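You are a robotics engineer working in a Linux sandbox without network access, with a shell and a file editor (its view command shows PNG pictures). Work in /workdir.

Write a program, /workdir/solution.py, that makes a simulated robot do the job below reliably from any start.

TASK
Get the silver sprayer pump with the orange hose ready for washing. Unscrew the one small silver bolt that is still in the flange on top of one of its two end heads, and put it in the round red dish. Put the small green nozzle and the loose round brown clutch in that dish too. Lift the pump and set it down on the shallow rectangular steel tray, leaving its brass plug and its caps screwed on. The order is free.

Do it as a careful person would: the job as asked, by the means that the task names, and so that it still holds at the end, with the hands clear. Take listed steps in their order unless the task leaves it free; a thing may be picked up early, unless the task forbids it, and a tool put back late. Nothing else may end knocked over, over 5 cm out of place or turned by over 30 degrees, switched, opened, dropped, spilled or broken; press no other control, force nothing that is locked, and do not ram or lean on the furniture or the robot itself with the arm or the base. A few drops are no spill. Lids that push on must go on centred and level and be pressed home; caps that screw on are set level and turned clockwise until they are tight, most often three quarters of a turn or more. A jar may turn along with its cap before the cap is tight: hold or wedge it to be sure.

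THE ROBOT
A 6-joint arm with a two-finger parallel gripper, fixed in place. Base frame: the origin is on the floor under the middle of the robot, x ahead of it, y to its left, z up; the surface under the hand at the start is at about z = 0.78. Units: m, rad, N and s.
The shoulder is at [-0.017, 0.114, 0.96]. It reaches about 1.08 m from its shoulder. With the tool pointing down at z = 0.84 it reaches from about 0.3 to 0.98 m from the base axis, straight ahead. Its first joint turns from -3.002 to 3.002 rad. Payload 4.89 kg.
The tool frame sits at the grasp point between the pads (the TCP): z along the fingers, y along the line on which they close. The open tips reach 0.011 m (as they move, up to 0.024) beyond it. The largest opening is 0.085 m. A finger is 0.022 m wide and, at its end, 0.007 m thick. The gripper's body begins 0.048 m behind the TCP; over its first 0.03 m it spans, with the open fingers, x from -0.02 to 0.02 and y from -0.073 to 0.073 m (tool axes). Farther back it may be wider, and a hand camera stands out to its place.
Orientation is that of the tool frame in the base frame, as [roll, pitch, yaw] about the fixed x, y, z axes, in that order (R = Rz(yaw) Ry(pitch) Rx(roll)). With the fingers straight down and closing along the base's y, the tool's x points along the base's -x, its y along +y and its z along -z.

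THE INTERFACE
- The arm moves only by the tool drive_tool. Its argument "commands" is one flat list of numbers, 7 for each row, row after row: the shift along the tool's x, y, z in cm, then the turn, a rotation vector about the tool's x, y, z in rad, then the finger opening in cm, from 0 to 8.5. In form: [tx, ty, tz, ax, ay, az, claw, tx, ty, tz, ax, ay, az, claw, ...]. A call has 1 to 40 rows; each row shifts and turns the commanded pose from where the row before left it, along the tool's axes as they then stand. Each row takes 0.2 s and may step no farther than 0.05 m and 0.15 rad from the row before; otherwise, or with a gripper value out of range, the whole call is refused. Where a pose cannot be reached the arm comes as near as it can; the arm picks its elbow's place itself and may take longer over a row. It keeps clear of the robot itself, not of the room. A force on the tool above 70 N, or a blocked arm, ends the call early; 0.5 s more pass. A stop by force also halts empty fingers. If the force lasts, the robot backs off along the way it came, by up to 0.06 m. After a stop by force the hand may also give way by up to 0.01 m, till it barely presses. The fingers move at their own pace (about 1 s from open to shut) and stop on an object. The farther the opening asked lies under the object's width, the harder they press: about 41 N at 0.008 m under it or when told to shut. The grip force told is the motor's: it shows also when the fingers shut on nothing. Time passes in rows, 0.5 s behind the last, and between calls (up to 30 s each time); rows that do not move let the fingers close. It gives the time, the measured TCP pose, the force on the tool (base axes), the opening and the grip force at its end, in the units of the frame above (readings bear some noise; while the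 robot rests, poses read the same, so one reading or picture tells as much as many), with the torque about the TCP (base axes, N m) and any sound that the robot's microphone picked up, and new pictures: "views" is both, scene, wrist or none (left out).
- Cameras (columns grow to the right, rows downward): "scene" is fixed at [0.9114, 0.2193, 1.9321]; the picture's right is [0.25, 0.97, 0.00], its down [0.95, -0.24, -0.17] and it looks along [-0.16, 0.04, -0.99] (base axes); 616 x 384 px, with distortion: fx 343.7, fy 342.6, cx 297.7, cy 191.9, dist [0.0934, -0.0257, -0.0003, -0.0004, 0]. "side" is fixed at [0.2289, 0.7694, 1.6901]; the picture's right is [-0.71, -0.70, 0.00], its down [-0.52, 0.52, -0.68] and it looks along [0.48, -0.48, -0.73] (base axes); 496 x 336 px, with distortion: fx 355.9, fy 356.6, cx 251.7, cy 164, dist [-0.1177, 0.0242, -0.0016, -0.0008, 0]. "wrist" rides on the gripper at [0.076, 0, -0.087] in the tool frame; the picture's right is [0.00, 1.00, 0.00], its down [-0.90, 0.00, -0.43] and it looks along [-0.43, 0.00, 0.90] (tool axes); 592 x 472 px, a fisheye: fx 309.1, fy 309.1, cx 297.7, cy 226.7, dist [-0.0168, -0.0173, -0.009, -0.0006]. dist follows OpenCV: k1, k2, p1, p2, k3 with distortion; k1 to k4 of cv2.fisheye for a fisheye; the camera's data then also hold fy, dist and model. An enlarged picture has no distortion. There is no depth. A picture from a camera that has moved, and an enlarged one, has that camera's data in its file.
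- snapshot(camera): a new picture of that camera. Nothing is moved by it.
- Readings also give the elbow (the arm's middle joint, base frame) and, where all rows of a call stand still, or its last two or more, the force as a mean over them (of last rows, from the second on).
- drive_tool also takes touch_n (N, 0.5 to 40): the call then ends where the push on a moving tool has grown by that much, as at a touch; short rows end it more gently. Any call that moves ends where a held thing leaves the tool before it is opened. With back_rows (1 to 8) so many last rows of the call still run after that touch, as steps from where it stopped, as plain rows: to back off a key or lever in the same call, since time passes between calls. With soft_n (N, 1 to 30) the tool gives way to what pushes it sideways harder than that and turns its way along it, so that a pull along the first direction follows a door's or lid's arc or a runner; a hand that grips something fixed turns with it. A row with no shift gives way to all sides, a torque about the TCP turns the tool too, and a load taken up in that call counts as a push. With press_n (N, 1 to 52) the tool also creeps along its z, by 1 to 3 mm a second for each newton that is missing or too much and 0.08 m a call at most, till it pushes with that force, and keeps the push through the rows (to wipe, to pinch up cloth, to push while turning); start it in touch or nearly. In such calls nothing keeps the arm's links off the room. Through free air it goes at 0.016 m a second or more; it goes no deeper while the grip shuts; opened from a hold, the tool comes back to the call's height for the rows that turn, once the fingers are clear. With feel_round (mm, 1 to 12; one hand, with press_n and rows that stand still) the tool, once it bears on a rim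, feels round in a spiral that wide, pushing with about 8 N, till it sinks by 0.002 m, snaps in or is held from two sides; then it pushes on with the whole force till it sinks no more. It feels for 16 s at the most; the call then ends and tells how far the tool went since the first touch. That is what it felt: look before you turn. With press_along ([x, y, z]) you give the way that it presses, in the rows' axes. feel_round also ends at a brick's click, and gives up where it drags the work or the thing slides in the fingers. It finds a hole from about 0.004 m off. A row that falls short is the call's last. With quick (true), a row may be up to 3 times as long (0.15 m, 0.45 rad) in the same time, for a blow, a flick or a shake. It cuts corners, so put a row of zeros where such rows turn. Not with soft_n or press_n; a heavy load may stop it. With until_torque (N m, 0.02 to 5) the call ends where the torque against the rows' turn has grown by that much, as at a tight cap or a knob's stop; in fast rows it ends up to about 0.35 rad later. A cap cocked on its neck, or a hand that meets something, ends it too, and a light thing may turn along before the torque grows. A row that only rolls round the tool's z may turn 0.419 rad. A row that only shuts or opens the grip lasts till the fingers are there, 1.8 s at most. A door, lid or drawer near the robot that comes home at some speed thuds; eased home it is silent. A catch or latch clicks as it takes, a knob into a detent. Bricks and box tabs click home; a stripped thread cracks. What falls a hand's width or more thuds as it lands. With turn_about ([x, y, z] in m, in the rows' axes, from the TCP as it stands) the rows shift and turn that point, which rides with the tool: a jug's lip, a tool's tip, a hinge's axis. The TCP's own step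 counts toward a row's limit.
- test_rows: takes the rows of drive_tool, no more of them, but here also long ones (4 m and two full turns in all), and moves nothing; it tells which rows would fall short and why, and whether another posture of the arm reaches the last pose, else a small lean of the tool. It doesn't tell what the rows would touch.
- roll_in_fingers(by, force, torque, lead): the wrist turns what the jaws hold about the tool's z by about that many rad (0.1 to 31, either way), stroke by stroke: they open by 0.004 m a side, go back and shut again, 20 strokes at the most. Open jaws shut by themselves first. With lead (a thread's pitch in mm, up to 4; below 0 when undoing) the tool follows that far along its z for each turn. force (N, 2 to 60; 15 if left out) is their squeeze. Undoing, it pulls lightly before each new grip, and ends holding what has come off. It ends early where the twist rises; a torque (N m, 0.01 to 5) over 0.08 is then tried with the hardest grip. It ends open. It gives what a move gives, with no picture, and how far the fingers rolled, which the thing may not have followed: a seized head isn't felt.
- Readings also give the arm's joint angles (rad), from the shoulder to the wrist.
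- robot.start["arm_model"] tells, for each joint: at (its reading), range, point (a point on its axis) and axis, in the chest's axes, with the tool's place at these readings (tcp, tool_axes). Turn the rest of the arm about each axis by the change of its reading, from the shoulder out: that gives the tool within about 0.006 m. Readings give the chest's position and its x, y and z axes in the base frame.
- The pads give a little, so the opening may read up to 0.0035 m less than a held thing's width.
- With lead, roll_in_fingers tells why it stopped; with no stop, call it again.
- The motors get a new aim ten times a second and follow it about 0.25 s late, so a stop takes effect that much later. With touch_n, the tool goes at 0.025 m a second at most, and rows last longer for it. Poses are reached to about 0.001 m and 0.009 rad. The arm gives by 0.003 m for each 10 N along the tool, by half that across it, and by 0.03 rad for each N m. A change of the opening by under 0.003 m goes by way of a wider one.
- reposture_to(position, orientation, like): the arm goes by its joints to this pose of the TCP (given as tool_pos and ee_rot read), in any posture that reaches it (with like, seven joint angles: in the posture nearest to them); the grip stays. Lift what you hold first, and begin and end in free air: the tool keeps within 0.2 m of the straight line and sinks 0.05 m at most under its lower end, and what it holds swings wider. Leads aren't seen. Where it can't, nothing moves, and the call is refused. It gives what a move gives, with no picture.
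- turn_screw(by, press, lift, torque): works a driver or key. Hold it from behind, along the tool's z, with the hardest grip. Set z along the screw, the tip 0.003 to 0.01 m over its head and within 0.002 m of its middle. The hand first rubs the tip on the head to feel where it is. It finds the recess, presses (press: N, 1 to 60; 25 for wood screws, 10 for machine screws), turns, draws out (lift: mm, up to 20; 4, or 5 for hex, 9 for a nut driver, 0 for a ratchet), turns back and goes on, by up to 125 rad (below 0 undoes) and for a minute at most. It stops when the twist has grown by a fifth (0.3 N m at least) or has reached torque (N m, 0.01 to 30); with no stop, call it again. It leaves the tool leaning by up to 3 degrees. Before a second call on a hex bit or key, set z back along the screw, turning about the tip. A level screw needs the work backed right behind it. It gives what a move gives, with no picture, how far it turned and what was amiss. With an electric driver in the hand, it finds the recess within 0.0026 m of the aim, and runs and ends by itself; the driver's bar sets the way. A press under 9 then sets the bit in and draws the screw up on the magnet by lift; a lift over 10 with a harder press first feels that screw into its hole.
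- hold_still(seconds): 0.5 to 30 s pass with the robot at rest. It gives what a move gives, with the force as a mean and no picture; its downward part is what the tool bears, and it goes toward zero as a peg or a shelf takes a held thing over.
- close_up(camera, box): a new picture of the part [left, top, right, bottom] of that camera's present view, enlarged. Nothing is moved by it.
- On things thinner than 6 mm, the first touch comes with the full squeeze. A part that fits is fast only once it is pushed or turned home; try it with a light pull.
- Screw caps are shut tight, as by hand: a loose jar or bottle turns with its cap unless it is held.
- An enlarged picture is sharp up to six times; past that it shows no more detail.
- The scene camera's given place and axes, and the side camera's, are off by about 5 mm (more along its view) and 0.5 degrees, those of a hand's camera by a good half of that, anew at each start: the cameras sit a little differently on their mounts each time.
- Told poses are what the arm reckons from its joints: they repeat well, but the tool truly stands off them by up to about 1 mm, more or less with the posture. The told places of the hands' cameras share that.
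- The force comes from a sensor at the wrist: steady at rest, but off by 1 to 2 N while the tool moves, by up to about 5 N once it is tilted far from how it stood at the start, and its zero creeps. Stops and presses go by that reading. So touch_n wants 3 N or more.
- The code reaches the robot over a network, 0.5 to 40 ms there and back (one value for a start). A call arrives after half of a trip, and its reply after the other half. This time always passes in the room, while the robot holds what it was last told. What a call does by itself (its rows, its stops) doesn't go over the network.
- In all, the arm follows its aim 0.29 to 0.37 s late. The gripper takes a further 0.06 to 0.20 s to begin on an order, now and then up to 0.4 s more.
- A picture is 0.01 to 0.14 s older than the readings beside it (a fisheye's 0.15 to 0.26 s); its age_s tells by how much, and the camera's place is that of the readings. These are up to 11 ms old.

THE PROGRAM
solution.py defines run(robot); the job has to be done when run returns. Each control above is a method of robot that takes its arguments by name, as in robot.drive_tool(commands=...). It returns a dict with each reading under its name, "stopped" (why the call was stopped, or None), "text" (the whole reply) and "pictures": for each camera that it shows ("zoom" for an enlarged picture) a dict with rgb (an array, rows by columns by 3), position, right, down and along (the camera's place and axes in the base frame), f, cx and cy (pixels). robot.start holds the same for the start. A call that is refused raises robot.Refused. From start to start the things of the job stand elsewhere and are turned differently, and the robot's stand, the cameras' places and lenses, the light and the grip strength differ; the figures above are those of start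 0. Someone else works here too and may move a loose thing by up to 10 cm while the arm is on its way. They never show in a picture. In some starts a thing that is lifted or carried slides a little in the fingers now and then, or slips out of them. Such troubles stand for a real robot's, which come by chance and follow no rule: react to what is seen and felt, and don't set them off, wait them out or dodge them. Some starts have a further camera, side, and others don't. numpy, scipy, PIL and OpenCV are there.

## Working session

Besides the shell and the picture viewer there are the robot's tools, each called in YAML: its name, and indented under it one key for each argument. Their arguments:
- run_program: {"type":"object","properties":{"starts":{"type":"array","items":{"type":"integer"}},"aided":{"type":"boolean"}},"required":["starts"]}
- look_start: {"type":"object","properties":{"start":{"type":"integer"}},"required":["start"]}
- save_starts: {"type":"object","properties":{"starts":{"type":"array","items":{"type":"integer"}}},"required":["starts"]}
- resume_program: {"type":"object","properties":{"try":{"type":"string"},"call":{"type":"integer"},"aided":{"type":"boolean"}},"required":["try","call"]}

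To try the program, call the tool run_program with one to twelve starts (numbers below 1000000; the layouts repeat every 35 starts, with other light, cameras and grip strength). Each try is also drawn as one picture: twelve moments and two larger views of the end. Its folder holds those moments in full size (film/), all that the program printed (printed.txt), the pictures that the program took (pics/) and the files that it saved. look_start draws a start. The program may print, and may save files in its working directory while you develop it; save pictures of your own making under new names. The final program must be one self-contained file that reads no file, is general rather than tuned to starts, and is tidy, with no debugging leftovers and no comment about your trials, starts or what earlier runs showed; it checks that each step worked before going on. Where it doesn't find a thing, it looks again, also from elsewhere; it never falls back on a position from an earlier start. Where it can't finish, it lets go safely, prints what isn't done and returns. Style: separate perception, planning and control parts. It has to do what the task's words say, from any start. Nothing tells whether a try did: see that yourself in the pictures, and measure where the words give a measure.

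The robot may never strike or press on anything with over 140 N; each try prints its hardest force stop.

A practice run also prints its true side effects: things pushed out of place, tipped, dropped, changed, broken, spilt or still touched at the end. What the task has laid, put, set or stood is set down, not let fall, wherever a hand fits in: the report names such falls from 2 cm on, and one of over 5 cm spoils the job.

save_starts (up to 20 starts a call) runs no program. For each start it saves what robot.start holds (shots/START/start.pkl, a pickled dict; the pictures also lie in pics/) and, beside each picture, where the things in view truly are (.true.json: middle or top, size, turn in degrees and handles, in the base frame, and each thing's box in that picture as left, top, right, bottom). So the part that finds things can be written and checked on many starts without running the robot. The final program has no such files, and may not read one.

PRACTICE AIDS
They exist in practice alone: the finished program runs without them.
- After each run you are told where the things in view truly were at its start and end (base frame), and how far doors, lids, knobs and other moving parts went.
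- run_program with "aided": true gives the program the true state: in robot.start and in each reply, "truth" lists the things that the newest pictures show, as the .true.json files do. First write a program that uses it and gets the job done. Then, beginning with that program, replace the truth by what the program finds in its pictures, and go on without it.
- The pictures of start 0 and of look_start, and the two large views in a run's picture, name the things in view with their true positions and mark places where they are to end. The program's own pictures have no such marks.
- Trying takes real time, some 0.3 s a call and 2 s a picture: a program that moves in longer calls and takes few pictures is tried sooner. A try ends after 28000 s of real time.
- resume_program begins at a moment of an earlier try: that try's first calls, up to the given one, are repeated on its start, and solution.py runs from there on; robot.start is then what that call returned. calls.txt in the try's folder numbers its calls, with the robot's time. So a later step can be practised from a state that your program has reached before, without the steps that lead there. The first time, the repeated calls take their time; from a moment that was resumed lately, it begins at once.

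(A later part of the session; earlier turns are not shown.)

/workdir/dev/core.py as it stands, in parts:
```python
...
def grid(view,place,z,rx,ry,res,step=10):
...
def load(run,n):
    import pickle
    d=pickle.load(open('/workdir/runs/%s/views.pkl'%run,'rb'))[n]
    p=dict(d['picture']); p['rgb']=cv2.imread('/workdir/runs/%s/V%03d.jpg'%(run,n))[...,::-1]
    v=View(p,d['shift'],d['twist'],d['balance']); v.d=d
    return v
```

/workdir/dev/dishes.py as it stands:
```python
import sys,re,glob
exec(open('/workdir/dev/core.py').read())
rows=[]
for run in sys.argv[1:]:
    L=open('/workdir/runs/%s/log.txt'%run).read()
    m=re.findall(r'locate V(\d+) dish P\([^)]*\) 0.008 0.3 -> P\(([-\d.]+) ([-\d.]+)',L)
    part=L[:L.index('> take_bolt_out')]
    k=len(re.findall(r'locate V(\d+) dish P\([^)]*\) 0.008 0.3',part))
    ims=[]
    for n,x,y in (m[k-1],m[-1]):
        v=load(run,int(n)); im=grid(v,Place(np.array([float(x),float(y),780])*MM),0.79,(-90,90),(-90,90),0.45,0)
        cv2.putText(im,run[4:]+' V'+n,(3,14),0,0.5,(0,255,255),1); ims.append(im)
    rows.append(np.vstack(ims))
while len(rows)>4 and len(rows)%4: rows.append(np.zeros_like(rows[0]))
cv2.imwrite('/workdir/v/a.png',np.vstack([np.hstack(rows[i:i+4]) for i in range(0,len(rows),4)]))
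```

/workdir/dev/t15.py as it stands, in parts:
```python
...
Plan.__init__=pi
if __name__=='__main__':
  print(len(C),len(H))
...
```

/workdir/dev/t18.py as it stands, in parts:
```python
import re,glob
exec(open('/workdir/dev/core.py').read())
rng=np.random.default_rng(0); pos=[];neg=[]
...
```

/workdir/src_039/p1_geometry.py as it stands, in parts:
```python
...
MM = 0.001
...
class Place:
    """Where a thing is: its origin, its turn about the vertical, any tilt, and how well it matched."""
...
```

run_program:
  starts: [67,68,69,70,71,72,73,74,75,76,77,78]

```text
start 67: the program ran to its end; ended at 814 s after 365 calls; force stops 0; side effects: none; picture: runs/041_start67/film.png
truly, at the start (base frame, m): green nozzle middle [0.644, 0.31, 0.784], turned -158.0 degrees; red tank lid middle [0.886, 0.172, 0.794], turned -178.0 degrees; sprayer pump middle [0.77, 0.425, 0.825], turned -82.0 degrees; steel parts tray middle [0.45, 0.18, 0.791], turned -90.0 degrees; loose clutch middle [0.646, 0.27, 0.785], turned -90.0 degrees; clutch rotor middle [0.425, 0.625, 0.84], turned to -0.0 degrees (shut 0.0, open 360.0); stripped engine middle [0.451, 0.647, 0.844], turned -90.0 degrees; short T-spanner middle [0.544, 0.46, 0.786], turned 18.0 degrees; primer bulb middle [0.395, 0.687, 0.873], slid to -0.0 (shut 0.0, open 0.006); choke lever middle [0.437, 0.721, 0.893], turned to 0.0 degrees (shut 0.0, open 60.0); clutch rotor middle [0.661, 0.585, 0.846], turned to 0.0 degrees (shut 0.0, open 360.0); clutch drum middle [0.693, 0.414, 0.825], turned to 0.0 degrees (shut 0.0, open 360.0); black-hooded engine middle [0.679, 0.636, 0.87], turned -90.0 degrees; grease cup middle [0.749, 0.517, 0.833], turned 98.0 degrees; square timber block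 middle [0.615, 0.662, 0.798], turned -90.0 degrees; valve cover middle [0.693, 0.543, 0.787], turned -70.0 degrees
truly, at the end (base frame, m): green nozzle middle [0.837, 0.166, 0.788], turned 151.0 degrees; red tank lid middle [0.886, 0.172, 0.794], turned -178.0 degrees; right head's rear bolt hole middle [0.572, 0.236, 0.851], turned -1.0 degrees; sprayer pump middle [0.45, 0.181, 0.826], turned -1.0 degrees; steel parts tray middle [0.45, 0.179, 0.791], turned -90.0 degrees; loose clutch middle [0.888, 0.171, 0.797], turned -159.0 degrees; drain plug middle [0.451, 0.235, 0.866], turned -1.0 degrees; clutch drum middle [0.449, 0.104, 0.826], turned to 0.0 degrees (shut 0.0, open 360.0); grease cup middle [0.356, 0.175, 0.834], turned 179.0 degrees; grease cup middle [0.544, 0.172, 0.834], turned 179.0 degrees; oil cap middle [0.452, 0.269, 0.83], turned -1.0 degrees; small screwdriver middle [0.595, -0.001, 0.786], turned 162.0 degrees; 4.5 mm T-handle hex key middle [0.666, -0.082, 0.785], turned -80.0 degrees; blue rag middle [0.72, 0.017, 0.793]; long T-spanner middle [0.702, -0.064, 0.796], turned 16.0 degrees; 10 mm spanner middle [0.73, 0.283, 0.783], turned -92.0 degrees
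truly, parts that move: clutch rotor turns from 0 (shut) to 360 (open) degrees: -0 at the start, -0 to -0 on the way, -0 at the end; primer bulb slides from 0 (shut) to 6 (open) mm: -0 at the start, -0 to -0 on the way, -0 at the end; choke lever turns from 0 (shut) to 60 (open) degrees: 0 at the start, 0 to 0 on the way, 0 at the end; clutch rotor turns from 0 (shut) to 360 (open) degrees: 0 at the start, 0 to 0 on the way, 0 at the end; clutch drum turns from 0 (shut) to 360 (open) degrees: 0 at the start, 0 to 0 on the way, 0 at the end; clutch rotor turns from 0 (shut) to 360 (open) degrees: 0 at the start, 0 to 0 on the way, -0 at the end

start 68: the program ran to its end; ended at 702 s after 318 calls; force stops 0; side effects: none; picture: runs/041_start68/film.png
truly, at the start (base frame, m): green nozzle middle [0.644, 0.36, 0.784], turned -158.0 degrees; red tank lid middle [1.041, 0.023, 0.794], turned 133.0 degrees; sprayer pump middle [0.769, 0.475, 0.825], turned -82.0 degrees; steel parts tray middle [0.45, 0.23, 0.791], turned -90.0 degrees; loose clutch middle [0.646, 0.321, 0.785], turned -90.0 degrees; long T-spanner middle [0.702, -0.014, 0.796], turned 16.0 degrees; small screwdriver middle [0.595, 0.049, 0.786], turned 162.0 degrees; 4.5 mm T-handle hex key middle [0.666, -0.032, 0.785], turned -80.0 degrees; 3 mm T-handle hex key middle [0.714, -0.048, 0.787], turned -117.0 degrees; blue rag middle [0.72, 0.067, 0.793]; green screwdriver middle [0.755, -0.314, 0.941], turned -58.0 degrees; cleaning brush middle [0.806, -0.294, 0.94], turned 122.0 degrees; 4 mm T-handle hex key middle [0.794, -0.009, 0.785], turned -86.0 degrees; steel pin middle [0.8, 0.034, 0.789], turned -172.0 degrees; yellow screwdriver middle [0.888, -0.24, 0.943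], turned -59.0 degrees; 19 mm plug spanner middle [0.834, -0.258, 0.945], turned -59.0 degrees
truly, at the end (base frame, m): green nozzle middle [1.063, 0.02, 0.788], turned 143.0 degrees; red tank lid middle [1.041, 0.023, 0.794], turned 133.0 degrees; right head's rear bolt hole middle [0.571, 0.287, 0.851], turned 0.0 degrees; sprayer pump middle [0.45, 0.23, 0.827], turned 0.0 degrees; steel parts tray middle [0.45, 0.23, 0.791], turned -90.0 degrees; loose clutch middle [1.011, 0.023, 0.795], turned -147.0 degrees; drain plug middle [0.45, 0.284, 0.866], turned 0.0 degrees; clutch drum middle [0.449, 0.152, 0.829], turned to -0.1 degrees (shut 0.0, open 360.0); grease cup middle [0.356, 0.223, 0.835], turned 180.0 degrees; grease cup middle [0.544, 0.222, 0.835], turned 180.0 degrees; oil cap middle [0.45, 0.317, 0.829], turned 0.0 degrees; small screwdriver middle [0.595, 0.049, 0.786], turned 162.0 degrees; 4.5 mm T-handle hex key middle [0.666, -0.032, 0.785], turned -80.0 degrees; blue rag middle [0.72, 0.067, 0.793]; long T-spanner middle [0.702, -0.014, 0.796], turned 16.0 degrees; 10 mm spanner middle [0.727, 0.333, 0.783], turned -92.0 degrees
truly, parts that move: clutch drum turns from 0 (shut) to 360 (open) degrees: 0 at the start, -0.1 to 0.1 on the way, -0.1 at the end; clutch rotor turns from 0 (shut) to 360 (open) degrees: 0 at the start, 0 to 0 on the way, 0 at the end; primer bulb slides from 0 (shut) to 6 (open) mm: -0 at the start, -0 to -0 on the way, -0 at the end

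start 69: the program ran to its end; ended at 709 s after 324 calls; force stops 0; side effects: none; picture: runs/041_start69/film.png
truly, at the start (base frame, m): red tank lid middle [1.022, 0.027, 0.794], turned -63.0 degrees; sprayer pump middle [0.77, 0.475, 0.825], turned -82.0 degrees; steel parts tray middle [0.45, 0.23, 0.791], turned -90.0 degrees; loose clutch middle [0.646, 0.32, 0.785], turned -90.0 degrees; clutch rotor middle [0.425, 0.675, 0.84], turned to -0.0 degrees (shut 0.0, open 360.0); stripped engine middle [0.451, 0.697, 0.844], turned -90.0 degrees; primer bulb middle [0.395, 0.737, 0.873], slid to -0.0 (shut 0.0, open 0.006); choke lever middle [0.437, 0.771, 0.893], turned to 0.0 degrees (shut 0.0, open 60.0); short T-spanner middle [0.544, 0.51, 0.786], turned 18.0 degrees; clutch rotor middle [0.661, 0.635, 0.846], turned to 0.0 degrees (shut 0.0, open 360.0); clutch drum middle [0.693, 0.464, 0.825], turned to 0.0 degrees (shut 0.0, open 360.0); black-hooded engine middle [0.679, 0.686, 0.87], turned -90.0 degrees
truly, at the end (base frame, m): green nozzle middle [1.02, -0.015, 0.799], turned 161.0 degrees; red tank lid middle [1.022, 0.027, 0.794], turned -63.0 degrees; right head's rear bolt hole middle [0.57, 0.289, 0.851], turned -1.0 degrees; sprayer pump middle [0.448, 0.234, 0.826], turned -1.0 degrees; steel parts tray middle [0.451, 0.23, 0.791], turned -90.0 degrees; loose clutch middle [1.013, 0.039, 0.798], turned -149.0 degrees; drain plug middle [0.449, 0.287, 0.866], turned -1.0 degrees; clutch drum middle [0.447, 0.157, 0.826], turned to -0.0 degrees (shut 0.0, open 360.0); grease cup middle [0.354, 0.227, 0.834], turned 179.0 degrees; grease cup middle [0.542, 0.225, 0.834], turned 179.0 degrees; oil cap middle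 [0.449, 0.321, 0.83], turned -1.0 degrees; small screwdriver middle [0.595, 0.049, 0.786], turned 162.0 degrees; 4.5 mm T-handle hex key middle [0.666, -0.032, 0.785], turned -80.0 degrees; blue rag middle [0.72, 0.067, 0.793]; long T-spanner middle [0.702, -0.014, 0.796], turned 16.0 degrees; 10 mm spanner middle [0.729, 0.333, 0.783], turned -92.0 degrees
truly, parts that move: clutch rotor turns from 0 (shut) to 360 (open) degrees: -0 at the start, -0 to -0 on the way, -0 at the end; primer bulb slides from 0 (shut) to 6 (open) mm: -0 at the start, -0 to -0 on the way, -0 at the end; choke lever turns from 0 (shut) to 60 (open) degrees: 0 at the start, 0 to 0 on the way, -0 at the end; clutch rotor turns from 0 (shut) to 360 (open) degrees: 0 at the start, 0 to 0 on the way, 0 at the end; clutch drum turns from 0 (shut) to 360 (open) degrees: 0 at the start, 0 to 0 on the way, -0 at the end; clutch rotor turns from 0 (shut) to 360 (open) degrees: 0 at the start, 0 to 0 on the way, 0 at the end

start 70: the program ran to its end; ended at 981 s after 448 calls; force stops 0; side effects: none; picture: runs/041_start70/film.png
truly, at the start (base frame, m): green nozzle middle [0.644, 0.41, 0.784], turned -158.0 degrees; red tank lid middle [0.989, 0.058, 0.794], turned 54.0 degrees; sprayer pump middle [0.769, 0.525, 0.825], turned -82.0 degrees; steel parts tray middle [0.45, 0.28, 0.791], turned -90.0 degrees; loose clutch middle [0.646, 0.371, 0.785], turned -90.0 degrees; green screwdriver middle [0.755, -0.264, 0.941], turned -58.0 degrees; cleaning brush middle [0.806, -0.244, 0.94], turned 122.0 degrees; long T-spanner middle [0.702, 0.036, 0.796], turned 16.0 degrees; 4.5 mm T-handle hex key middle [0.666, 0.018, 0.785], turned -80.0 degrees; 19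 mm plug spanner middle [0.834, -0.208, 0.945], turned -59.0 degrees; small screwdriver middle [0.595, 0.099, 0.786], turned 162.0 degrees; tool tray middle [0.831, -0.235, 0.942], turned -58.0 degrees; yellow screwdriver middle [0.888, -0.19, 0.943], turned -59.0 degrees; 3 mm T-handle hex key middle [0.714, 0.002, 0.787], turned -117.0 degrees; teal screwdriver middle [0.906, -0.177, 0.943], turned -57.0 degrees; 12 mm spanner middle [0.868, -0.202, 0.938], turned -58.0 degrees
truly, at the end (base frame, m): green nozzle middle [0.967, 0.096, 0.788], turned 144.0 degrees; red tank lid middle [0.989, 0.058, 0.794], turned 54.0 degrees; right head's rear bolt hole middle [0.573, 0.339, 0.851], turned -1.0 degrees; sprayer pump middle [0.451, 0.283, 0.826], turned -1.0 degrees; steel parts tray middle [0.45, 0.28, 0.791], turned -90.0 degrees; loose clutch middle [0.989, 0.059, 0.797], turned -166.0 degrees; drain plug middle [0.452, 0.337, 0.866], turned -1.0 degrees; clutch drum middle [0.45, 0.206, 0.826], turned to -0.1 degrees (shut 0.0, open 360.0); grease cup middle [0.357, 0.277, 0.834], turned 179.0 degrees; grease cup middle [0.545, 0.275, 0.834], turned 179.0 degrees; oil cap middle [0.452, 0.371, 0.83], turned -1.0 degrees; small screwdriver middle [0.595, 0.099, 0.786], turned 162.0 degrees; 4.5 mm T-handle hex key middle [0.666, 0.018, 0.785], turned -80.0 degrees; blue rag middle [0.72, 0.117, 0.793]; 10 mm spanner middle [0.729, 0.384, 0.783], turned -93.0 degrees; long T-spanner middle [0.702, 0.036, 0.796], turned 16.0 degrees
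truly, parts that move: clutch drum turns from 0 (shut) to 360 (open) degrees: 0 at the start, -0.1 to 0 on the way, -0.1 at the end; clutch rotor turns from 0 (shut) to 360 (open) degrees: 0 at the start, 0 to 0 on the way, 0 at the end; primer bulb slides from 0 (shut) to 6 (open) mm: -0 at the start, -0 to -0 on the way, -0 at the end
While trying to set the pump in the tray: what the fingers held has slipped out.
While trying to unscrew the bolt and put it in the dish: what the fingers held has slipped out.

start 71: the program ran to its end; ended at 632 s after 285 calls; force stops 0; side effects: none; picture: runs/041_start71/film.png
truly, at the start (base frame, m): green nozzle middle [0.644, 0.36, 0.784], turned -158.0 degrees; red tank lid middle [1.081, 0.044, 0.794], turned 96.0 degrees; sprayer pump middle [0.769, 0.475, 0.825], turned -82.0 degrees; steel parts tray middle [0.45, 0.23, 0.791], turned -90.0 degrees; loose clutch middle [0.646, 0.321, 0.785], turned -90.0 degrees; green screwdriver middle [0.755, -0.314, 0.941], turned -58.0 degrees; cleaning brush middle [0.806, -0.294, 0.94], turned 122.0 degrees; 19 mm plug spanner middle [0.834, -0.258, 0.945], turned -59.0 degrees; tool tray middle [0.831, -0.285, 0.942], turned -58.0 degrees; 24 mm spanner middle [0.48, -0.372, 0.787], turned -88.0 degrees; 12 mm spanner middle [0.868, -0.252, 0.938], turned -58.0 degrees; yellow screwdriver middle [0.888, -0.24, 0.943], turned -59.0 degrees; teal screwdriver middle [0.906, -0.227, 0.943], turned -57.0 degrees; wooden tool box middle [0.884, -0.356, 0.869], turned -58.0 degrees; long T-spanner middle [0.702, -0.014, 0.796], turned 16.0 degrees; 4.5 mm T-handle hex key middle [0.666, -0.032, 0.785], turned -80.0 degrees
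truly, at the end (base frame, m): green nozzle middle [1.083, 0.095, 0.788], turned -175.0 degrees; red tank lid middle [1.081, 0.044, 0.794], turned 96.0 degrees; right head's rear bolt hole middle [0.571, 0.288, 0.85], turned 0.0 degrees; sprayer pump middle [0.45, 0.231, 0.827], turned 0.0 degrees; steel parts tray middle [0.45, 0.23, 0.791], turned -90.0 degrees; loose clutch middle [1.054, 0.055, 0.796], turned -166.0 degrees; drain plug middle [0.45, 0.285, 0.866], turned 0.0 degrees; clutch drum middle [0.449, 0.154, 0.829], turned to -0.0 degrees (shut 0.0, open 360.0); grease cup middle [0.356, 0.225, 0.835], turned 180.0 degrees; grease cup middle [0.544, 0.223, 0.835], turned 180.0 degrees; oil cap middle [0.45, 0.319, 0.829], turned 0.0 degrees; small screwdriver middle [0.595, 0.049, 0.786], turned 162.0 degrees; 4.5 mm T-handle hex key middle [0.666, -0.032, 0.785], turned -80.0 degrees; blue rag middle [0.72, 0.067, 0.793]; long T-spanner middle [0.702, -0.014, 0.796], turned 16.0 degrees; 10 mm spanner middle [0.729, 0.333, 0.783], turned -92.0 degrees
truly, parts that move: clutch drum turns from 0 (shut) to 360 (open) degrees: 0 at the start, -0.1 to 0 on the way, -0 at the end; clutch rotor turns from 0 (shut) to 360 (open) degrees: 0 at the start, 0 to 0 on the way, -0 at the end; primer bulb slides from 0 (shut) to 6 (open) mm: -0 at the start, -0 to -0 on the way, -0 at the end; starter handle slides from 0 (shut) to 450 (open) mm: -0 at the start, -0 to -0 on the way, -0 at the end
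While trying to put the nozzle in the dish: what the fingers held has slipped out.
While trying to unscrew the bolt and put it in the dish: what the fingers held has slipped out.

start 72: the program ran to its end; ended at 608 s after 267 calls; force stops 0; side effects: none; picture: runs/041_start72/film.png
truly, at the start (base frame, m): green nozzle middle [0.644, 0.36, 0.784], turned -158.0 degrees; red tank lid middle [0.89, 0.212, 0.794], turned -177.0 degrees; sprayer pump middle [0.769, 0.475, 0.825], turned -82.0 degrees; steel parts tray middle [0.45, 0.23, 0.791], turned -90.0 degrees; loose clutch middle [0.646, 0.321, 0.785], turned -90.0 degrees; long T-spanner middle [0.702, -0.014, 0.796], turned 16.0 degrees; green screwdriver middle [0.755, -0.314, 0.941], turned -58.0 degrees; 4.5 mm T-handle hex key middle [0.666, -0.032, 0.785], turned -80.0 degrees; small screwdriver middle [0.595, 0.049, 0.786], turned 162.0 degrees; cleaning brush middle [0.806, -0.294, 0.94], turned 122.0 degrees; 3 mm T-handle hex key middle [0.714, -0.048, 0.787], turned -117.0 degrees; blue rag middle [0.72, 0.067, 0.793]; 19 mm plug spanner middle [0.834, -0.258, 0.945], turned -59.0 degrees; yellow screwdriver middle [0.888, -0.24, 0.943], turned -59.0 degrees; tool tray middle [0.831, -0.285, 0.942], turned -58.0 degrees; teal screwdriver middle [0.906, -0.227, 0.943], turned -57.0 degrees
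truly, at the end (base frame, m): green nozzle middle [0.849, 0.208, 0.788], turned 158.0 degrees; red tank lid middle [0.89, 0.212, 0.794], turned -177.0 degrees; right head's rear bolt hole middle [0.57, 0.291, 0.851], turned 0.0 degrees; sprayer pump middle [0.449, 0.233, 0.826], turned 0.0 degrees; steel parts tray middle [0.45, 0.23, 0.791], turned -90.0 degrees; loose clutch middle [0.893, 0.212, 0.797], turned -56.0 degrees; drain plug middle [0.449, 0.287, 0.866], turned 0.0 degrees; clutch drum middle [0.449, 0.156, 0.826], turned to -0.0 degrees (shut 0.0, open 360.0); grease cup middle [0.355, 0.226, 0.834], turned 180.0 degrees; grease cup middle [0.543, 0.226, 0.834], turned 180.0 degrees; oil cap middle [0.449, 0.321, 0.83], turned 0.0 degrees; small screwdriver middle [0.595, 0.049, 0.786], turned 162.0 degrees; 4.5 mm T-handle hex key middle [0.666, -0.032, 0.785], turned -80.0 degrees; blue rag middle [0.72, 0.067, 0.793]; long T-spanner middle [0.702, -0.014, 0.796], turned 16.0 degrees; 10 mm spanner middle [0.729, 0.333, 0.783], turned -92.0 degrees
truly, parts that move: clutch drum turns from 0 (shut) to 360 (open) degrees: 0 at the start, 0 to 0 on the way, -0 at the end; clutch rotor turns from 0 (shut) to 360 (open) degrees: 0 at the start, 0 to 0 on the way, -0 at the end

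start 73: the program ran to its end; ended at 804 s after 370 calls; force stops 0; side effects: spanner tipped; spanner was pushed out of place; picture: runs/041_start73/film.png
truly, at the start (base frame, m): green nozzle middle [0.644, 0.31, 0.784], turned -158.0 degrees; red tank lid middle [1.048, -0.02, 0.794], turned 89.0 degrees; sprayer pump middle [0.77, 0.425, 0.825], turned -82.0 degrees; steel parts tray middle [0.45, 0.18, 0.791], turned -90.0 degrees; loose clutch middle [0.646, 0.27, 0.785], turned -90.0 degrees; clutch rotor middle [0.425, 0.625, 0.84], turned to -0.0 degrees (shut 0.0, open 360.0); primer bulb middle [0.395, 0.687, 0.873], slid to -0.0 (shut 0.0, open 0.006); stripped engine middle [0.451, 0.647, 0.844], turned -90.0 degrees; choke lever middle [0.437, 0.721, 0.893], turned to 0.0 degrees (shut 0.0, open 60.0); short T-spanner middle [0.544, 0.46, 0.786], turned 18.0 degrees; clutch rotor middle [0.661, 0.585, 0.846], turned to 0.0 degrees (shut 0.0, open 360.0)
truly, at the end (base frame, m): green nozzle middle [1.044, 0.017, 0.788], turned 138.0 degrees; red tank lid middle [1.048, -0.02, 0.794], turned 89.0 degrees; right head's rear bolt hole middle [0.57, 0.235, 0.85], turned 0.0 degrees; sprayer pump middle [0.448, 0.178, 0.827], turned 0.0 degrees; steel parts tray middle [0.449, 0.179, 0.791], turned -90.0 degrees; loose clutch middle [1.017, -0.019, 0.794], turned -71.0 degrees; drain plug middle [0.449, 0.232, 0.866], turned 0.0 degrees; clutch drum middle [0.448, 0.101, 0.829], turned to 0.1 degrees (shut 0.0, open 360.0); grease cup middle [0.354, 0.171, 0.835], turned 180.0 degrees; grease cup middle [0.542, 0.17, 0.835], turned 180.0 degrees; oil cap middle [0.449, 0.266, 0.829], turned 0.0 degrees; small screwdriver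 middle [0.595, -0.001, 0.786], turned 162.0 degrees; 4.5 mm T-handle hex key middle [0.666, -0.082, 0.785], turned -80.0 degrees; blue rag middle [0.72, 0.017, 0.793]; long T-spanner middle [0.702, -0.064, 0.796], turned 16.0 degrees; 10 mm spanner middle [0.728, 0.282, 0.782], turned -92.0 degrees
truly, parts that move: clutch rotor turns from 0 (shut) to 360 (open) degrees: -0 at the start, -0 to -0 on the way, -0 at the end; primer bulb slides from 0 (shut) to 6 (open) mm: -0 at the start, -0 to -0 on the way, -0 at the end; choke lever turns from 0 (shut) to 60 (open) degrees: 0 at the start, 0 to 0 on the way, 0 at the end; clutch rotor turns from 0 (shut) to 360 (open) degrees: 0 at the start, 0 to 0 on the way, 0 at the end; clutch drum turns from 0 (shut) to 360 (open) degrees: 0 at the start, 0 to 0.2 on the way, 0.1 at the end; clutch rotor turns from 0 (shut) to 360 (open) degrees: 0 at the start, 0 to 0 on the way, 0 at the end; starter handle slides from 0 (shut) to 450 (open) mm: -0 at the start, -0 to -0 on the way, -0 at the end
While trying to unscrew the bolt and put it in the dish: what the fingers held has slipped out.

start 74: the program ran to its end; ended at 873 s after 428 calls; force stops 0; side effects: spanner tipped; spanner was pushed out of place; picture: runs/041_start74/film.png
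truly, at the start (base frame, m): green nozzle middle [0.644, 0.41, 0.784], turned -158.0 degrees; red tank lid middle [0.966, 0.105, 0.794], turned -95.0 degrees; sprayer pump middle [0.77, 0.525, 0.825], turned -82.0 degrees; steel parts tray middle [0.45, 0.28, 0.791], turned -90.0 degrees; loose clutch middle [0.646, 0.37, 0.785], turned -90.0 degrees; green screwdriver middle [0.755, -0.264, 0.941], turned -58.0 degrees; cleaning brush middle [0.806, -0.245, 0.94], turned 122.0 degrees; 19 mm plug spanner middle [0.834, -0.208, 0.945], turned -59.0 degrees; yellow screwdriver middle [0.888, -0.19, 0.943], turned -59.0 degrees; tool tray middle [0.831, -0.235, 0.942], turned -58.0 degrees; long T-spanner middle [0.702, 0.036, 0.796], turned 16.0 degrees; teal screwdriver middle [0.906, -0.177, 0.943], turned -57.0 degrees; 4.5 mm T-handle hex key middle [0.666, 0.018, 0.785], turned -80.0 degrees; 12 mm spanner middle [0.868, -0.203, 0.938], turned -58.0 degrees; small screwdriver middle [0.595, 0.099, 0.786], turned 162.0 degrees; 3 mm T-handle hex key middle [0.714, 0.002, 0.787], turned -117.0 degrees
truly, at the end (base frame, m): green nozzle middle [1.002, 0.076, 0.788], turned 146.0 degrees; red tank lid middle [0.966, 0.105, 0.794], turned -95.0 degrees; right head's rear bolt hole middle [0.572, 0.338, 0.851], turned -1.0 degrees; sprayer pump middle [0.45, 0.282, 0.826], turned -1.0 degrees; steel parts tray middle [0.451, 0.279, 0.791], turned -90.0 degrees; loose clutch middle [0.968, 0.104, 0.796], turned -161.0 degrees; drain plug middle [0.451, 0.336, 0.866], turned -1.0 degrees; clutch drum middle [0.449, 0.205, 0.826], turned to -0.0 degrees (shut 0.0, open 360.0); grease cup middle [0.356, 0.276, 0.834], turned 179.0 degrees; grease cup middle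 [0.544, 0.274, 0.834], turned 179.0 degrees; oil cap middle [0.451, 0.37, 0.83], turned -1.0 degrees; small screwdriver middle [0.595, 0.099, 0.786], turned 162.0 degrees; 4.5 mm T-handle hex key middle [0.666, 0.018, 0.785], turned -80.0 degrees; blue rag middle [0.72, 0.117, 0.793]; 10 mm spanner middle [0.728, 0.381, 0.782], turned -92.0 degrees; long T-spanner middle [0.702, 0.036, 0.796], turned 16.0 degrees
truly, parts that move: clutch drum turns from 0 (shut) to 360 (open) degrees: 0 at the start, 0 to 0 on the way, -0 at the end; clutch rotor turns from 0 (shut) to 360 (open) degrees: 0 at the start, 0 to 0 on the way, 0 at the end; primer bulb slides from 0 (shut) to 6 (open) mm: -0 at the start, -0 to -0 on the way, -0 at the end; starter handle slides from 0 (shut) to 450 (open) mm: -0 at the start, -0 to -0 on the way, -0 at the end
While trying to unscrew the bolt and put it in the dish: what the fingers held has slipped out.
While trying to unscrew the bolt and put it in the dish: what the fingers held has slipped out.

start 75: the program ran to its end; ended at 711 s after 319 calls; force stops 0; side effects: none; picture: runs/041_start75/film.png
truly, at the start (base frame, m): red tank lid middle [1.038, 0.051, 0.794], turned -71.0 degrees; sprayer pump middle [0.77, 0.525, 0.825], turned -82.0 degrees; steel parts tray middle [0.45, 0.28, 0.791], turned -90.0 degrees; loose clutch middle [0.646, 0.37, 0.785], turned -90.0 degrees; clutch rotor middle [0.425, 0.725, 0.84], turned to -0.0 degrees (shut 0.0, open 360.0); primer bulb middle [0.395, 0.787, 0.873], slid to -0.0 (shut 0.0, open 0.006); stripped engine middle [0.451, 0.747, 0.844], turned -90.0 degrees; choke lever middle [0.437, 0.821, 0.893], turned to 0.0 degrees (shut 0.0,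 open 60.0); short T-spanner middle [0.544, 0.56, 0.786], turned 18.0 degrees; clutch rotor middle [0.661, 0.685, 0.846], turned to 0.0 degrees (shut 0.0, open 360.0)
truly, at the end (base frame, m): green nozzle middle [1.016, 0.01, 0.798], turned 165.0 degrees; red tank lid middle [1.038, 0.051, 0.794], turned -71.0 degrees; right head's rear bolt hole middle [0.572, 0.338, 0.851], turned -1.0 degrees; sprayer pump middle [0.45, 0.283, 0.826], turned -1.0 degrees; steel parts tray middle [0.45, 0.28, 0.791], turned -90.0 degrees; loose clutch middle [1.01, 0.063, 0.799], turned -147.0 degrees; drain plug middle [0.451, 0.337, 0.866], turned -1.0 degrees; clutch drum middle [0.449, 0.206, 0.826], turned to 0.0 degrees (shut 0.0, open 360.0); grease cup middle [0.356, 0.277, 0.834], turned 179.0 degrees; grease cup middle [0.544, 0.274, 0.834], turned 179.0 degrees; oil cap middle [0.451, 0.371, 0.83], turned -1.0 degrees; small screwdriver middle [0.595, 0.099, 0.786], turned 162.0 degrees; 4.5 mm T-handle hex key middle [0.666, 0.018, 0.785], turned -80.0 degrees; blue rag middle [0.72, 0.117, 0.793]; long T-spanner middle [0.702, 0.036, 0.796], turned 16.0 degrees; 10 mm spanner middle [0.728, 0.383, 0.783], turned -92.0 degrees
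truly, parts that move: clutch rotor turns from 0 (shut) to 360 (open) degrees: -0 at the start, -0 to -0 on the way, -0 at the end; primer bulb slides from 0 (shut) to 6 (open) mm: -0 at the start, -0 to -0 on the way, -0 at the end; choke lever turns from 0 (shut) to 60 (open) degrees: 0 at the start, 0 to 0 on the way, 0 at the end; clutch rotor turns from 0 (shut) to 360 (open) degrees: 0 at the start, 0 to 0 on the way, 0 at the end; clutch drum turns from 0 (shut) to 360 (open) degrees: 0 at the start, 0 to 0 on the way, 0 at the end; clutch rotor turns from 0 (shut) to 360 (open) degrees: 0 at the start, 0 to 0 on the way, 0 at the end

start 76: the program ran to its end; ended at 874 s after 417 calls; force stops 0; side effects: none; picture: runs/041_start76/film.png
truly, at the start (base frame, m): green nozzle middle [0.644, 0.41, 0.784], turned -158.0 degrees; red tank lid middle [1.029, 0.078, 0.794], turned -133.0 degrees; sprayer pump middle [0.77, 0.525, 0.825], turned -82.0 degrees; steel parts tray middle [0.45, 0.28, 0.791], turned -90.0 degrees; loose clutch middle [0.646, 0.37, 0.785], turned -90.0 degrees; clutch rotor middle [0.425, 0.725, 0.84], turned to -0.0 degrees (shut 0.0, open 360.0); primer bulb middle [0.395, 0.787, 0.873], slid to -0.0 (shut 0.0, open 0.006); stripped engine middle [0.451, 0.747, 0.844], turned -90.0 degrees; choke lever middle [0.437, 0.821, 0.893], turned to 0.0 degrees (shut 0.0, open 60.0); short T-spanner middle [0.544, 0.56, 0.786], turned 18.0 degrees
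truly, at the end (base frame, m): green nozzle middle [1.008, 0.125, 0.788], turned -179.0 degrees; red tank lid middle [1.029, 0.078, 0.794], turned -133.0 degrees; right head's rear bolt hole middle [0.57, 0.339, 0.851], turned 0.0 degrees; sprayer pump middle [0.449, 0.282, 0.826], turned 0.0 degrees; steel parts tray middle [0.45, 0.279, 0.791], turned -90.0 degrees; loose clutch middle [1.017, 0.07, 0.798], turned -102.0 degrees; drain plug middle [0.449, 0.335, 0.866], turned 0.0 degrees; clutch drum middle [0.449, 0.205, 0.826], turned to 0.0 degrees (shut 0.0, open 360.0); grease cup middle [0.355, 0.275, 0.834], turned 180.0 degrees; grease cup middle [0.543, 0.274, 0.834], turned 180.0 degrees; oil cap middle [0.449, 0.37, 0.83], turned 0.0 degrees; small screwdriver middle [0.595, 0.099, 0.786], turned 162.0 degrees; 4.5 mm T-handle hex key middle [0.666, 0.018, 0.785], turned -80.0 degrees; blue rag middle [0.72, 0.117, 0.793]; long T-spanner middle [0.702, 0.036, 0.796], turned 16.0 degrees; 10 mm spanner middle [0.728, 0.382, 0.783], turned -92.0 degrees
truly, parts that move: clutch rotor turns from 0 (shut) to 360 (open) degrees: -0 at the start, -0 to -0 on the way, 0 at the end; primer bulb slides from 0 (shut) to 6 (open) mm: -0 at the start, -0 to -0 on the way, -0 at the end; choke lever turns from 0 (shut) to 60 (open) degrees: 0 at the start, 0 to 0 on the way, 0 at the end; clutch drum turns from 0 (shut) to 360 (open) degrees: 0 at the start, 0 to 0 on the way, 0 at the end
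While trying to put the clutch in the dish: what the fingers held has slipped out.
While trying to set the pump in the tray: what the fingers held has slipped out.
While trying to unscrew the bolt and put it in the dish: what the fingers held has slipped out.

start 77: the program ran to its end; ended at 701 s after 313 calls; force stops 0; side effects: none; picture: runs/041_start77/film.png
truly, at the start (base frame, m): green nozzle middle [0.644, 0.31, 0.784], turned -158.0 degrees; red tank lid middle [0.995, -0.047, 0.794], turned 4.0 degrees; sprayer pump middle [0.769, 0.425, 0.825], turned -82.0 degrees; steel parts tray middle [0.45, 0.18, 0.791], turned -90.0 degrees; loose clutch middle [0.646, 0.271, 0.785], turned -90.0 degrees; long T-spanner middle [0.702, -0.064, 0.796], turned 16.0 degrees; small screwdriver middle [0.595, -0.001, 0.786], turned 162.0 degrees; 4.5 mm T-handle hex key middle [0.666, -0.082, 0.785], turned -80.0 degrees; green screwdriver middle [0.755, -0.364, 0.941], turned -58.0 degrees; 3 mm T-handle hex key middle [0.714, -0.098, 0.787], turned -117.0 degrees; blue rag middle [0.72, 0.017, 0.793]; cleaning brush middle [0.806, -0.344, 0.94], turned 122.0 degrees; 19 mm plug spanner middle [0.834, -0.308, 0.945], turned -59.0 degrees; yellow screwdriver middle [0.888, -0.29, 0.943], turned -59.0 degrees; 4 mm T-handle hex key middle [0.794, -0.059, 0.785], turned -86.0 degrees; steel pin middle [0.8, -0.016, 0.789], turned -172.0 degrees
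truly, at the end (base frame, m): green nozzle middle [0.958, -0.026, 0.788], turned 152.0 degrees; red tank lid middle [0.995, -0.047, 0.794], turned 3.0 degrees; right head's rear bolt hole middle [0.57, 0.24, 0.851], turned 0.0 degrees; sprayer pump middle [0.449, 0.182, 0.826], turned 0.0 degrees; steel parts tray middle [0.45, 0.18, 0.791], turned -90.0 degrees; loose clutch middle [0.997, -0.037, 0.795], turned -165.0 degrees; drain plug middle [0.449, 0.236, 0.866], turned 0.0 degrees; clutch drum middle [0.449, 0.105, 0.826], turned to 0.1 degrees (shut 0.0, open 360.0); grease cup middle [0.355, 0.175, 0.834], turned -180.0 degrees; grease cup middle [0.543, 0.175, 0.834], turned -180.0 degrees; oil cap middle [0.449, 0.27, 0.83], turned 0.0 degrees; small screwdriver middle [0.595, -0.001, 0.786], turned 162.0 degrees; 4.5 mm T-handle hex key middle [0.666, -0.082, 0.785], turned -80.0 degrees; blue rag middle [0.72, 0.017, 0.793]; long T-spanner middle [0.702, -0.064, 0.796], turned 16.0 degrees; 10 mm spanner middle [0.727, 0.282, 0.783], turned -92.0 degrees
truly, parts that move: clutch drum turns from 0 (shut) to 360 (open) degrees: 0 at the start, 0 to 0.1 on the way, 0.1 at the end; clutch rotor turns from 0 (shut) to 360 (open) degrees: 0 at the start, 0 to 0 on the way, 0 at the end; primer bulb slides from 0 (shut) to 6 (open) mm: -0 at the start, -0 to -0 on the way, -0 at the end

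start 78: the program ran to its end; ended at 768 s after 346 calls; force stops 0; side effects: none; picture: runs/041_start78/film.png
truly, at the start (base frame, m): green nozzle middle [0.644, 0.36, 0.784], turned -158.0 degrees; red tank lid middle [0.996, 0.015, 0.794], turned -64.0 degrees; sprayer pump middle [0.77, 0.475, 0.825], turned -82.0 degrees; steel parts tray middle [0.45, 0.23, 0.791], turned -90.0 degrees; loose clutch middle [0.646, 0.32, 0.785], turned -90.0 degrees; short T-spanner middle [0.544, 0.51, 0.786], turned 18.0 degrees; clutch drum middle [0.693, 0.464, 0.825], turned to 0.0 degrees (shut 0.0, open 360.0); clutch rotor middle [0.425, 0.675, 0.84], turned to -0.0 degrees (shut 0.0, open 360.0); stripped engine middle [0.451, 0.697, 0.844], turned -90.0 degrees; 10 mm spanner middle [0.729, 0.332, 0.783], turned -92.0 degrees; grease cup middle [0.775, 0.381, 0.833], turned 98.0 degrees; clutch rotor middle [0.661, 0.635, 0.846], turned to 0.0 degrees (shut 0.0, open 360.0)
truly, at the end (base frame, m): green nozzle middle [0.947, 0.012, 0.788], turned 144.0 degrees; red tank lid middle [0.996, 0.015, 0.794], turned -64.0 degrees; right head's rear bolt hole middle [0.571, 0.288, 0.851], turned -1.0 degrees; sprayer pump middle [0.45, 0.232, 0.826], turned -1.0 degrees; steel parts tray middle [0.449, 0.229, 0.791], turned -90.0 degrees; loose clutch middle [0.997, 0.018, 0.796], turned -170.0 degrees; drain plug middle [0.45, 0.285, 0.866], turned -1.0 degrees; clutch drum middle [0.449, 0.154, 0.826], turned to 0.0 degrees (shut 0.0, open 360.0); grease cup middle [0.356, 0.225, 0.834], turned 179.0 degrees; grease cup middle [0.544, 0.223, 0.834], turned 179.0 degrees; oil cap middle [0.451, 0.319, 0.83], turned -1.0 degrees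; small screwdriver middle [0.595, 0.049, 0.786], turned 162.0 degrees; 4.5 mm T-handle hex key middle [0.666, -0.032, 0.785], turned -80.0 degrees; blue rag middle [0.72, 0.067, 0.793]; long T-spanner middle [0.702, -0.014, 0.796], turned 16.0 degrees; 10 mm spanner middle [0.729, 0.332, 0.783], turned -92.0 degrees
truly, parts that move: clutch drum turns from 0 (shut) to 360 (open) degrees: 0 at the start, 0 to 0 on the way, 0 at the end; clutch rotor turns from 0 (shut) to 360 (open) degrees: -0 at the start, -0 to -0 on the way, -0 at the end; clutch rotor turns from 0 (shut) to 360 (open) degrees: 0 at the start, 0 to 0 on the way, 0 at the end; clutch rotor turns from 0 (shut) to 360 (open) degrees: 0 at the start, 0 to 0 on the way, 0 at the end; primer bulb slides from 0 (shut) to 6 (open) mm: -0 at the start, -0 to -0 on the way, -0 at the end; clutch rotor turns from 0 (shut) to 360 (open) degrees: -0 at the start, -0 to -0 on the way, -0 at the end
```

```bash
cd /workdir; for s in 70 71 73 74 76; do echo == $s; awk '/> put_in_dish  bolt/{f=1} f' runs/041_start$s/log.txt | grep -E 'left the tool|> take |> lift_spanner|> pull_spanner|> lay_|> unscrew|area_changed|! put' | cut -c1-125 | sed 's/  */ /g'; done; python3 - <<'E'
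s=open('/workdir/dev/dishes.py').read()
s=s.replace("(-90,90),(-90,90),0.45,0)","(-72,72),(-72,72),0.55,0)").replace("len(rows)>4 and len(rows)%4","len(rows)>6 and len(rows)%6").replace("rows[i:i+4]","rows[i:i+6]").replace("len(rows),4)","len(rows),6)")
open('/workdir/dev/dishes.py','w').write(s)
E
python3 dev/dishes.py $(ls runs | grep 041_)
```

```text
== 70
 484.0 > lift_spanner 
 492.8 > take 10 mm spanner V80 P(727.5 318.9 780.0 a-90.9 s0.75)
 513.0 . #253 rows 8 -> [730.4 376. 840.1] F[0.3 0.3 0.3] Mz 0.02 w5.1 g0 stopped in row 4: the held thing left the to
 514.2 ! put_in_dish Slipped('what the fingers held has slipped out')
 581.6 > lift_spanner 
 587.6 > take 10 mm spanner V102 P(722.1 319.0 780.0 a-94.6 s0.77)
 608.9 > pull_spanner P(723.6 316.7 884.1 a-94.3 s0.56) T(726.9 375.0 909.1 y85.7 l0.3) [573.2 338.5 883. ] -3.161
 634.4 > lay_spanner_back P(593.1 357.2 858.5 a-141.4 s0.56) T(638.2 394.1 883.2 y38.6 l-0.0)
 665.0 > unscrew P(573.2 338.5 780.3 a88.9 s0.25) 0.8864
 921.6 > lay_in_dish bolt P(989.9 59.1 780.0 a0.0 s0.73) 0.0374
 942.4 area_changed -> 0.000192 
== 71
 337.6 > unscrew P(570.7 287.6 780.0 a89.5 s0.28) 0.8861
 582.3 > lay_in_dish bolt P(1080.0 44.6 780.0 a0.0 s0.73) 0.0374
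 591.8 . #266 rows 6 -> [1051.4 92.1 863.9] F[-0.9 1. -0.8] Mz -0.04 w7.4 g0 stopped in row 6: the held thing left th
 593.7 ! put_in_dish Slipped('what the fingers held has slipped out')
 600.5 area_changed -> 3.4e-05 
== 73
 298.7 > lift_spanner 
 306.7 > take 10 mm spanner V62 P(726.1 217.7 780.0 a-92.0 s0.75)
 325.2 . #170 rows 8 -> [728. 275. 908.5] F[0.6 0.5 0.2] Mz -0.02 w5.1 g0 stopped in row 8: the held thing left the t
 327.4 ! put_in_dish Slipped('what the fingers held has slipped out')
 392.9 > lift_spanner 
 397.7 > take 10 mm spanner V84 P(674.6 223.1 780.0 a-100.4 s0.81)
 418.6 > pull_spanner P(674.2 222.7 884.1 a-100.4 s0.61) T(684.5 279.3 908.8 y79.6 l-0.2) [569.1 236.1 882.6] -3.119
 447.8 > lay_spanner_back P(588.7 252.2 856.6 a-138.4 s0.73) T(631.7 290.4 881.3 y41.6 l-0.2)
 479.6 > unscrew P(569.1 236.1 780.0 a90.0 s0.33) 0.886
 741.4 > lay_in_dish bolt P(1046.7 -20.0 780.0 a0.0 s0.78) 0.0374
 765.8 area_changed -> 0.000438 
== 74
 287.1 > lift_spanner 
 307.3 > take 10 mm spanner V66 P(727.1 318.1 780.0 a-92.1 s0.81)
 327.7 > pull_spanner P(728.0 317.0 885.0 a-91.5 s0.60) T(729.0 376.0 909.7 y88.5 l-0.1) [571.7 339.4 883. ] -3.147
 339.0 . #185 rows 5 press,press -> [640. 338.7 883.2] F[0.6 0.6 0.3] Mz 0.02 w0.0 g22 stopped in row 5: the held thing
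 340.8 ! put_in_dish Slipped('what the fingers held has slipped out')
 403.9 > lift_spanner 
 409.9 > take 10 mm spanner V90 P(602.3 377.0 780.0 a167.6 s0.85)
 427.0 . #236 rows 8 -> [658.3 364.5 892.3] F[-0.2 0.8 0.9] Mz 0.01 w6.4 g0 stopped in row 7: the held thing left the
 428.8 ! put_in_dish Slipped('what the fingers held has slipped out')
 493.5 > lift_spanner 
 499.3 > take 10 mm spanner V112 P(601.5 372.9 780.0 a171.1 s0.82)
 518.8 > pull_spanner P(601.9 373.7 884.8 a170.6 s0.61) T(658.3 364.2 909.6 y-9.4 l-0.1) [572. 339. 883.] -3.152
 540.5 > lay_spanner_back P(591.5 355.5 858.0 a219.1 s0.65) T(636.0 392.0 882.8 y39.1 l-0.1)
 570.3 > unscrew P(572.0 339.0 780.3 a89.4 s0.31) 0.8864
 815.5 > lay_in_dish bolt P(965.8 104.9 780.0 a0.0 s0.76) 0.0374
 836.9 area_changed -> 0.000233 
== 76
 385.6 > lift_spanner 
 394.7 > take 10 mm spanner V77 P(726.3 316.2 780.0 a-91.9 s0.80)
 415.4 > pull_spanner P(726.5 315.7 884.2 a-92.0 s0.50) T(728.7 374.3 909.4 y88.0 l-0.1) [570.6 339. 883.2] -3.143
 440.6 > lay_spanner_back P(591.0 355.8 857.4 a-140.3 s0.66) T(635.8 393.1 882.6 y39.7 l-0.0)
 440.6 . #242 rows 18 -> [674.8 384.8 909.5] F[ 0.2 -0.3 -0.3] Mz -0.01 w5.7 g0 stopped in row 8: the held thing left t
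 442.8 ! put_in_dish Slipped('what the fingers held has slipped out')
 531.6 > unscrew P(570.1 339.0 780.7 a90.2 s0.15) 0.8868
 774.7 > lay_in_dish bolt P(1027.6 76.5 780.0 a0.0 s0.75) 0.0374
 797.5 area_changed -> 0.000243 
 797.5 > lift_spanner 
 804.9 > take 10 mm spanner V114 P(628.5 342.2 780.0 a-126.8 s0.81)
 825.1 > lay_spanner_back P(629.2 341.5 884.4 a-126.9 s0.52) T(663.9 388.3 909.2 y53.1 l-0.3)
```

View /workdir/v/a.png

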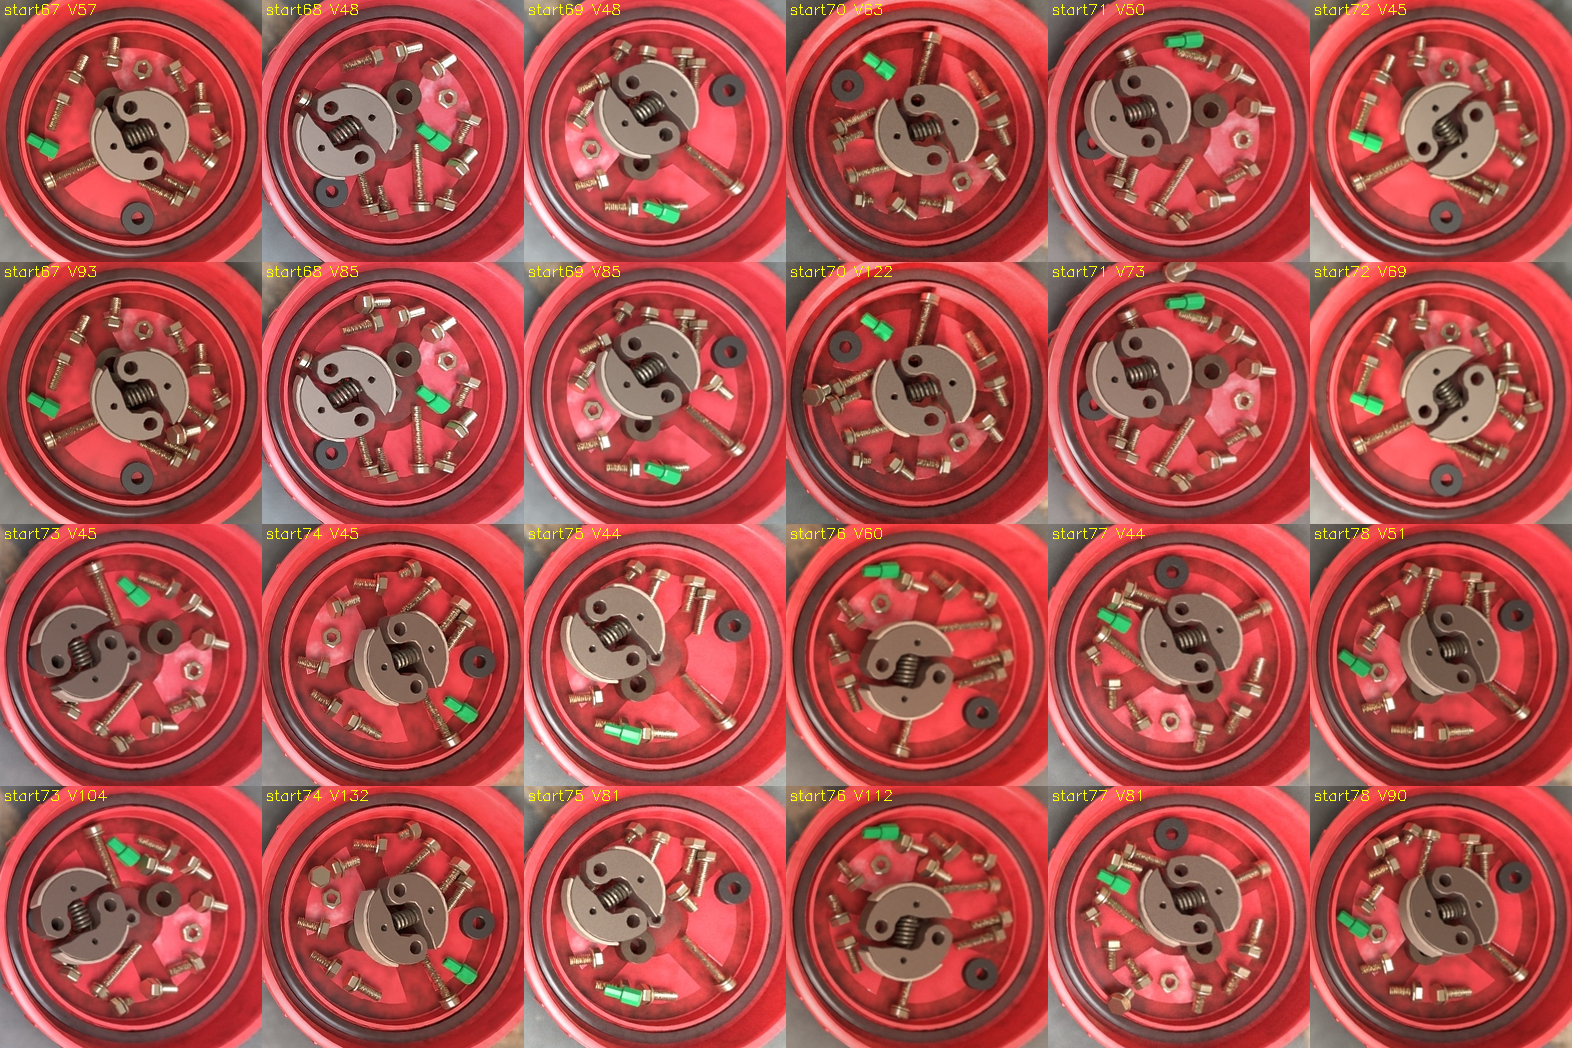

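```bash
cd /workdir && cat > dev/t20.py <<'E'
import re,sys
exec(open('/workdir/dev/core.py').read())
def finds(run):
    L=open('/workdir/runs/%s/log.txt'%run).read()
    return [(int(n),Place(np.array([float(x),float(y),780])*MM,np.radians(float(a)),score=float(s))) for n,x,y,a,s in re.findall(r'locate V(\d+) 10 mm spanner P\([^)]*\) 0.008 0.3 -> P\(([-\d.]+) ([-\d.]+) 780.0 a([-\d.]+) s([\d.]+)',L) if float(s)>0.6]
if __name__=='__main__':
    ims=[]
    for run in sys.argv[1:]:
        for n,P in finds(run):
            im=grid(load(run,n),P,0.784,(-142,16),(-14,14),0.22,0); cv2.putText(im,'%s V%d'%(run[9:],n),(160,16),0,0.5,(0,255,255),1); ims.append(im)
    if len(ims)%2: ims.append(ims[0]*0)
    cv2.imwrite('/workdir/v/a.png',np.vstack([np.hstack(ims[i:i+2]) for i in range(0,len(ims),2)]))
E
python3 dev/t20.py 041_start73 041_start74 041_start76
```

```text
(no output)
```

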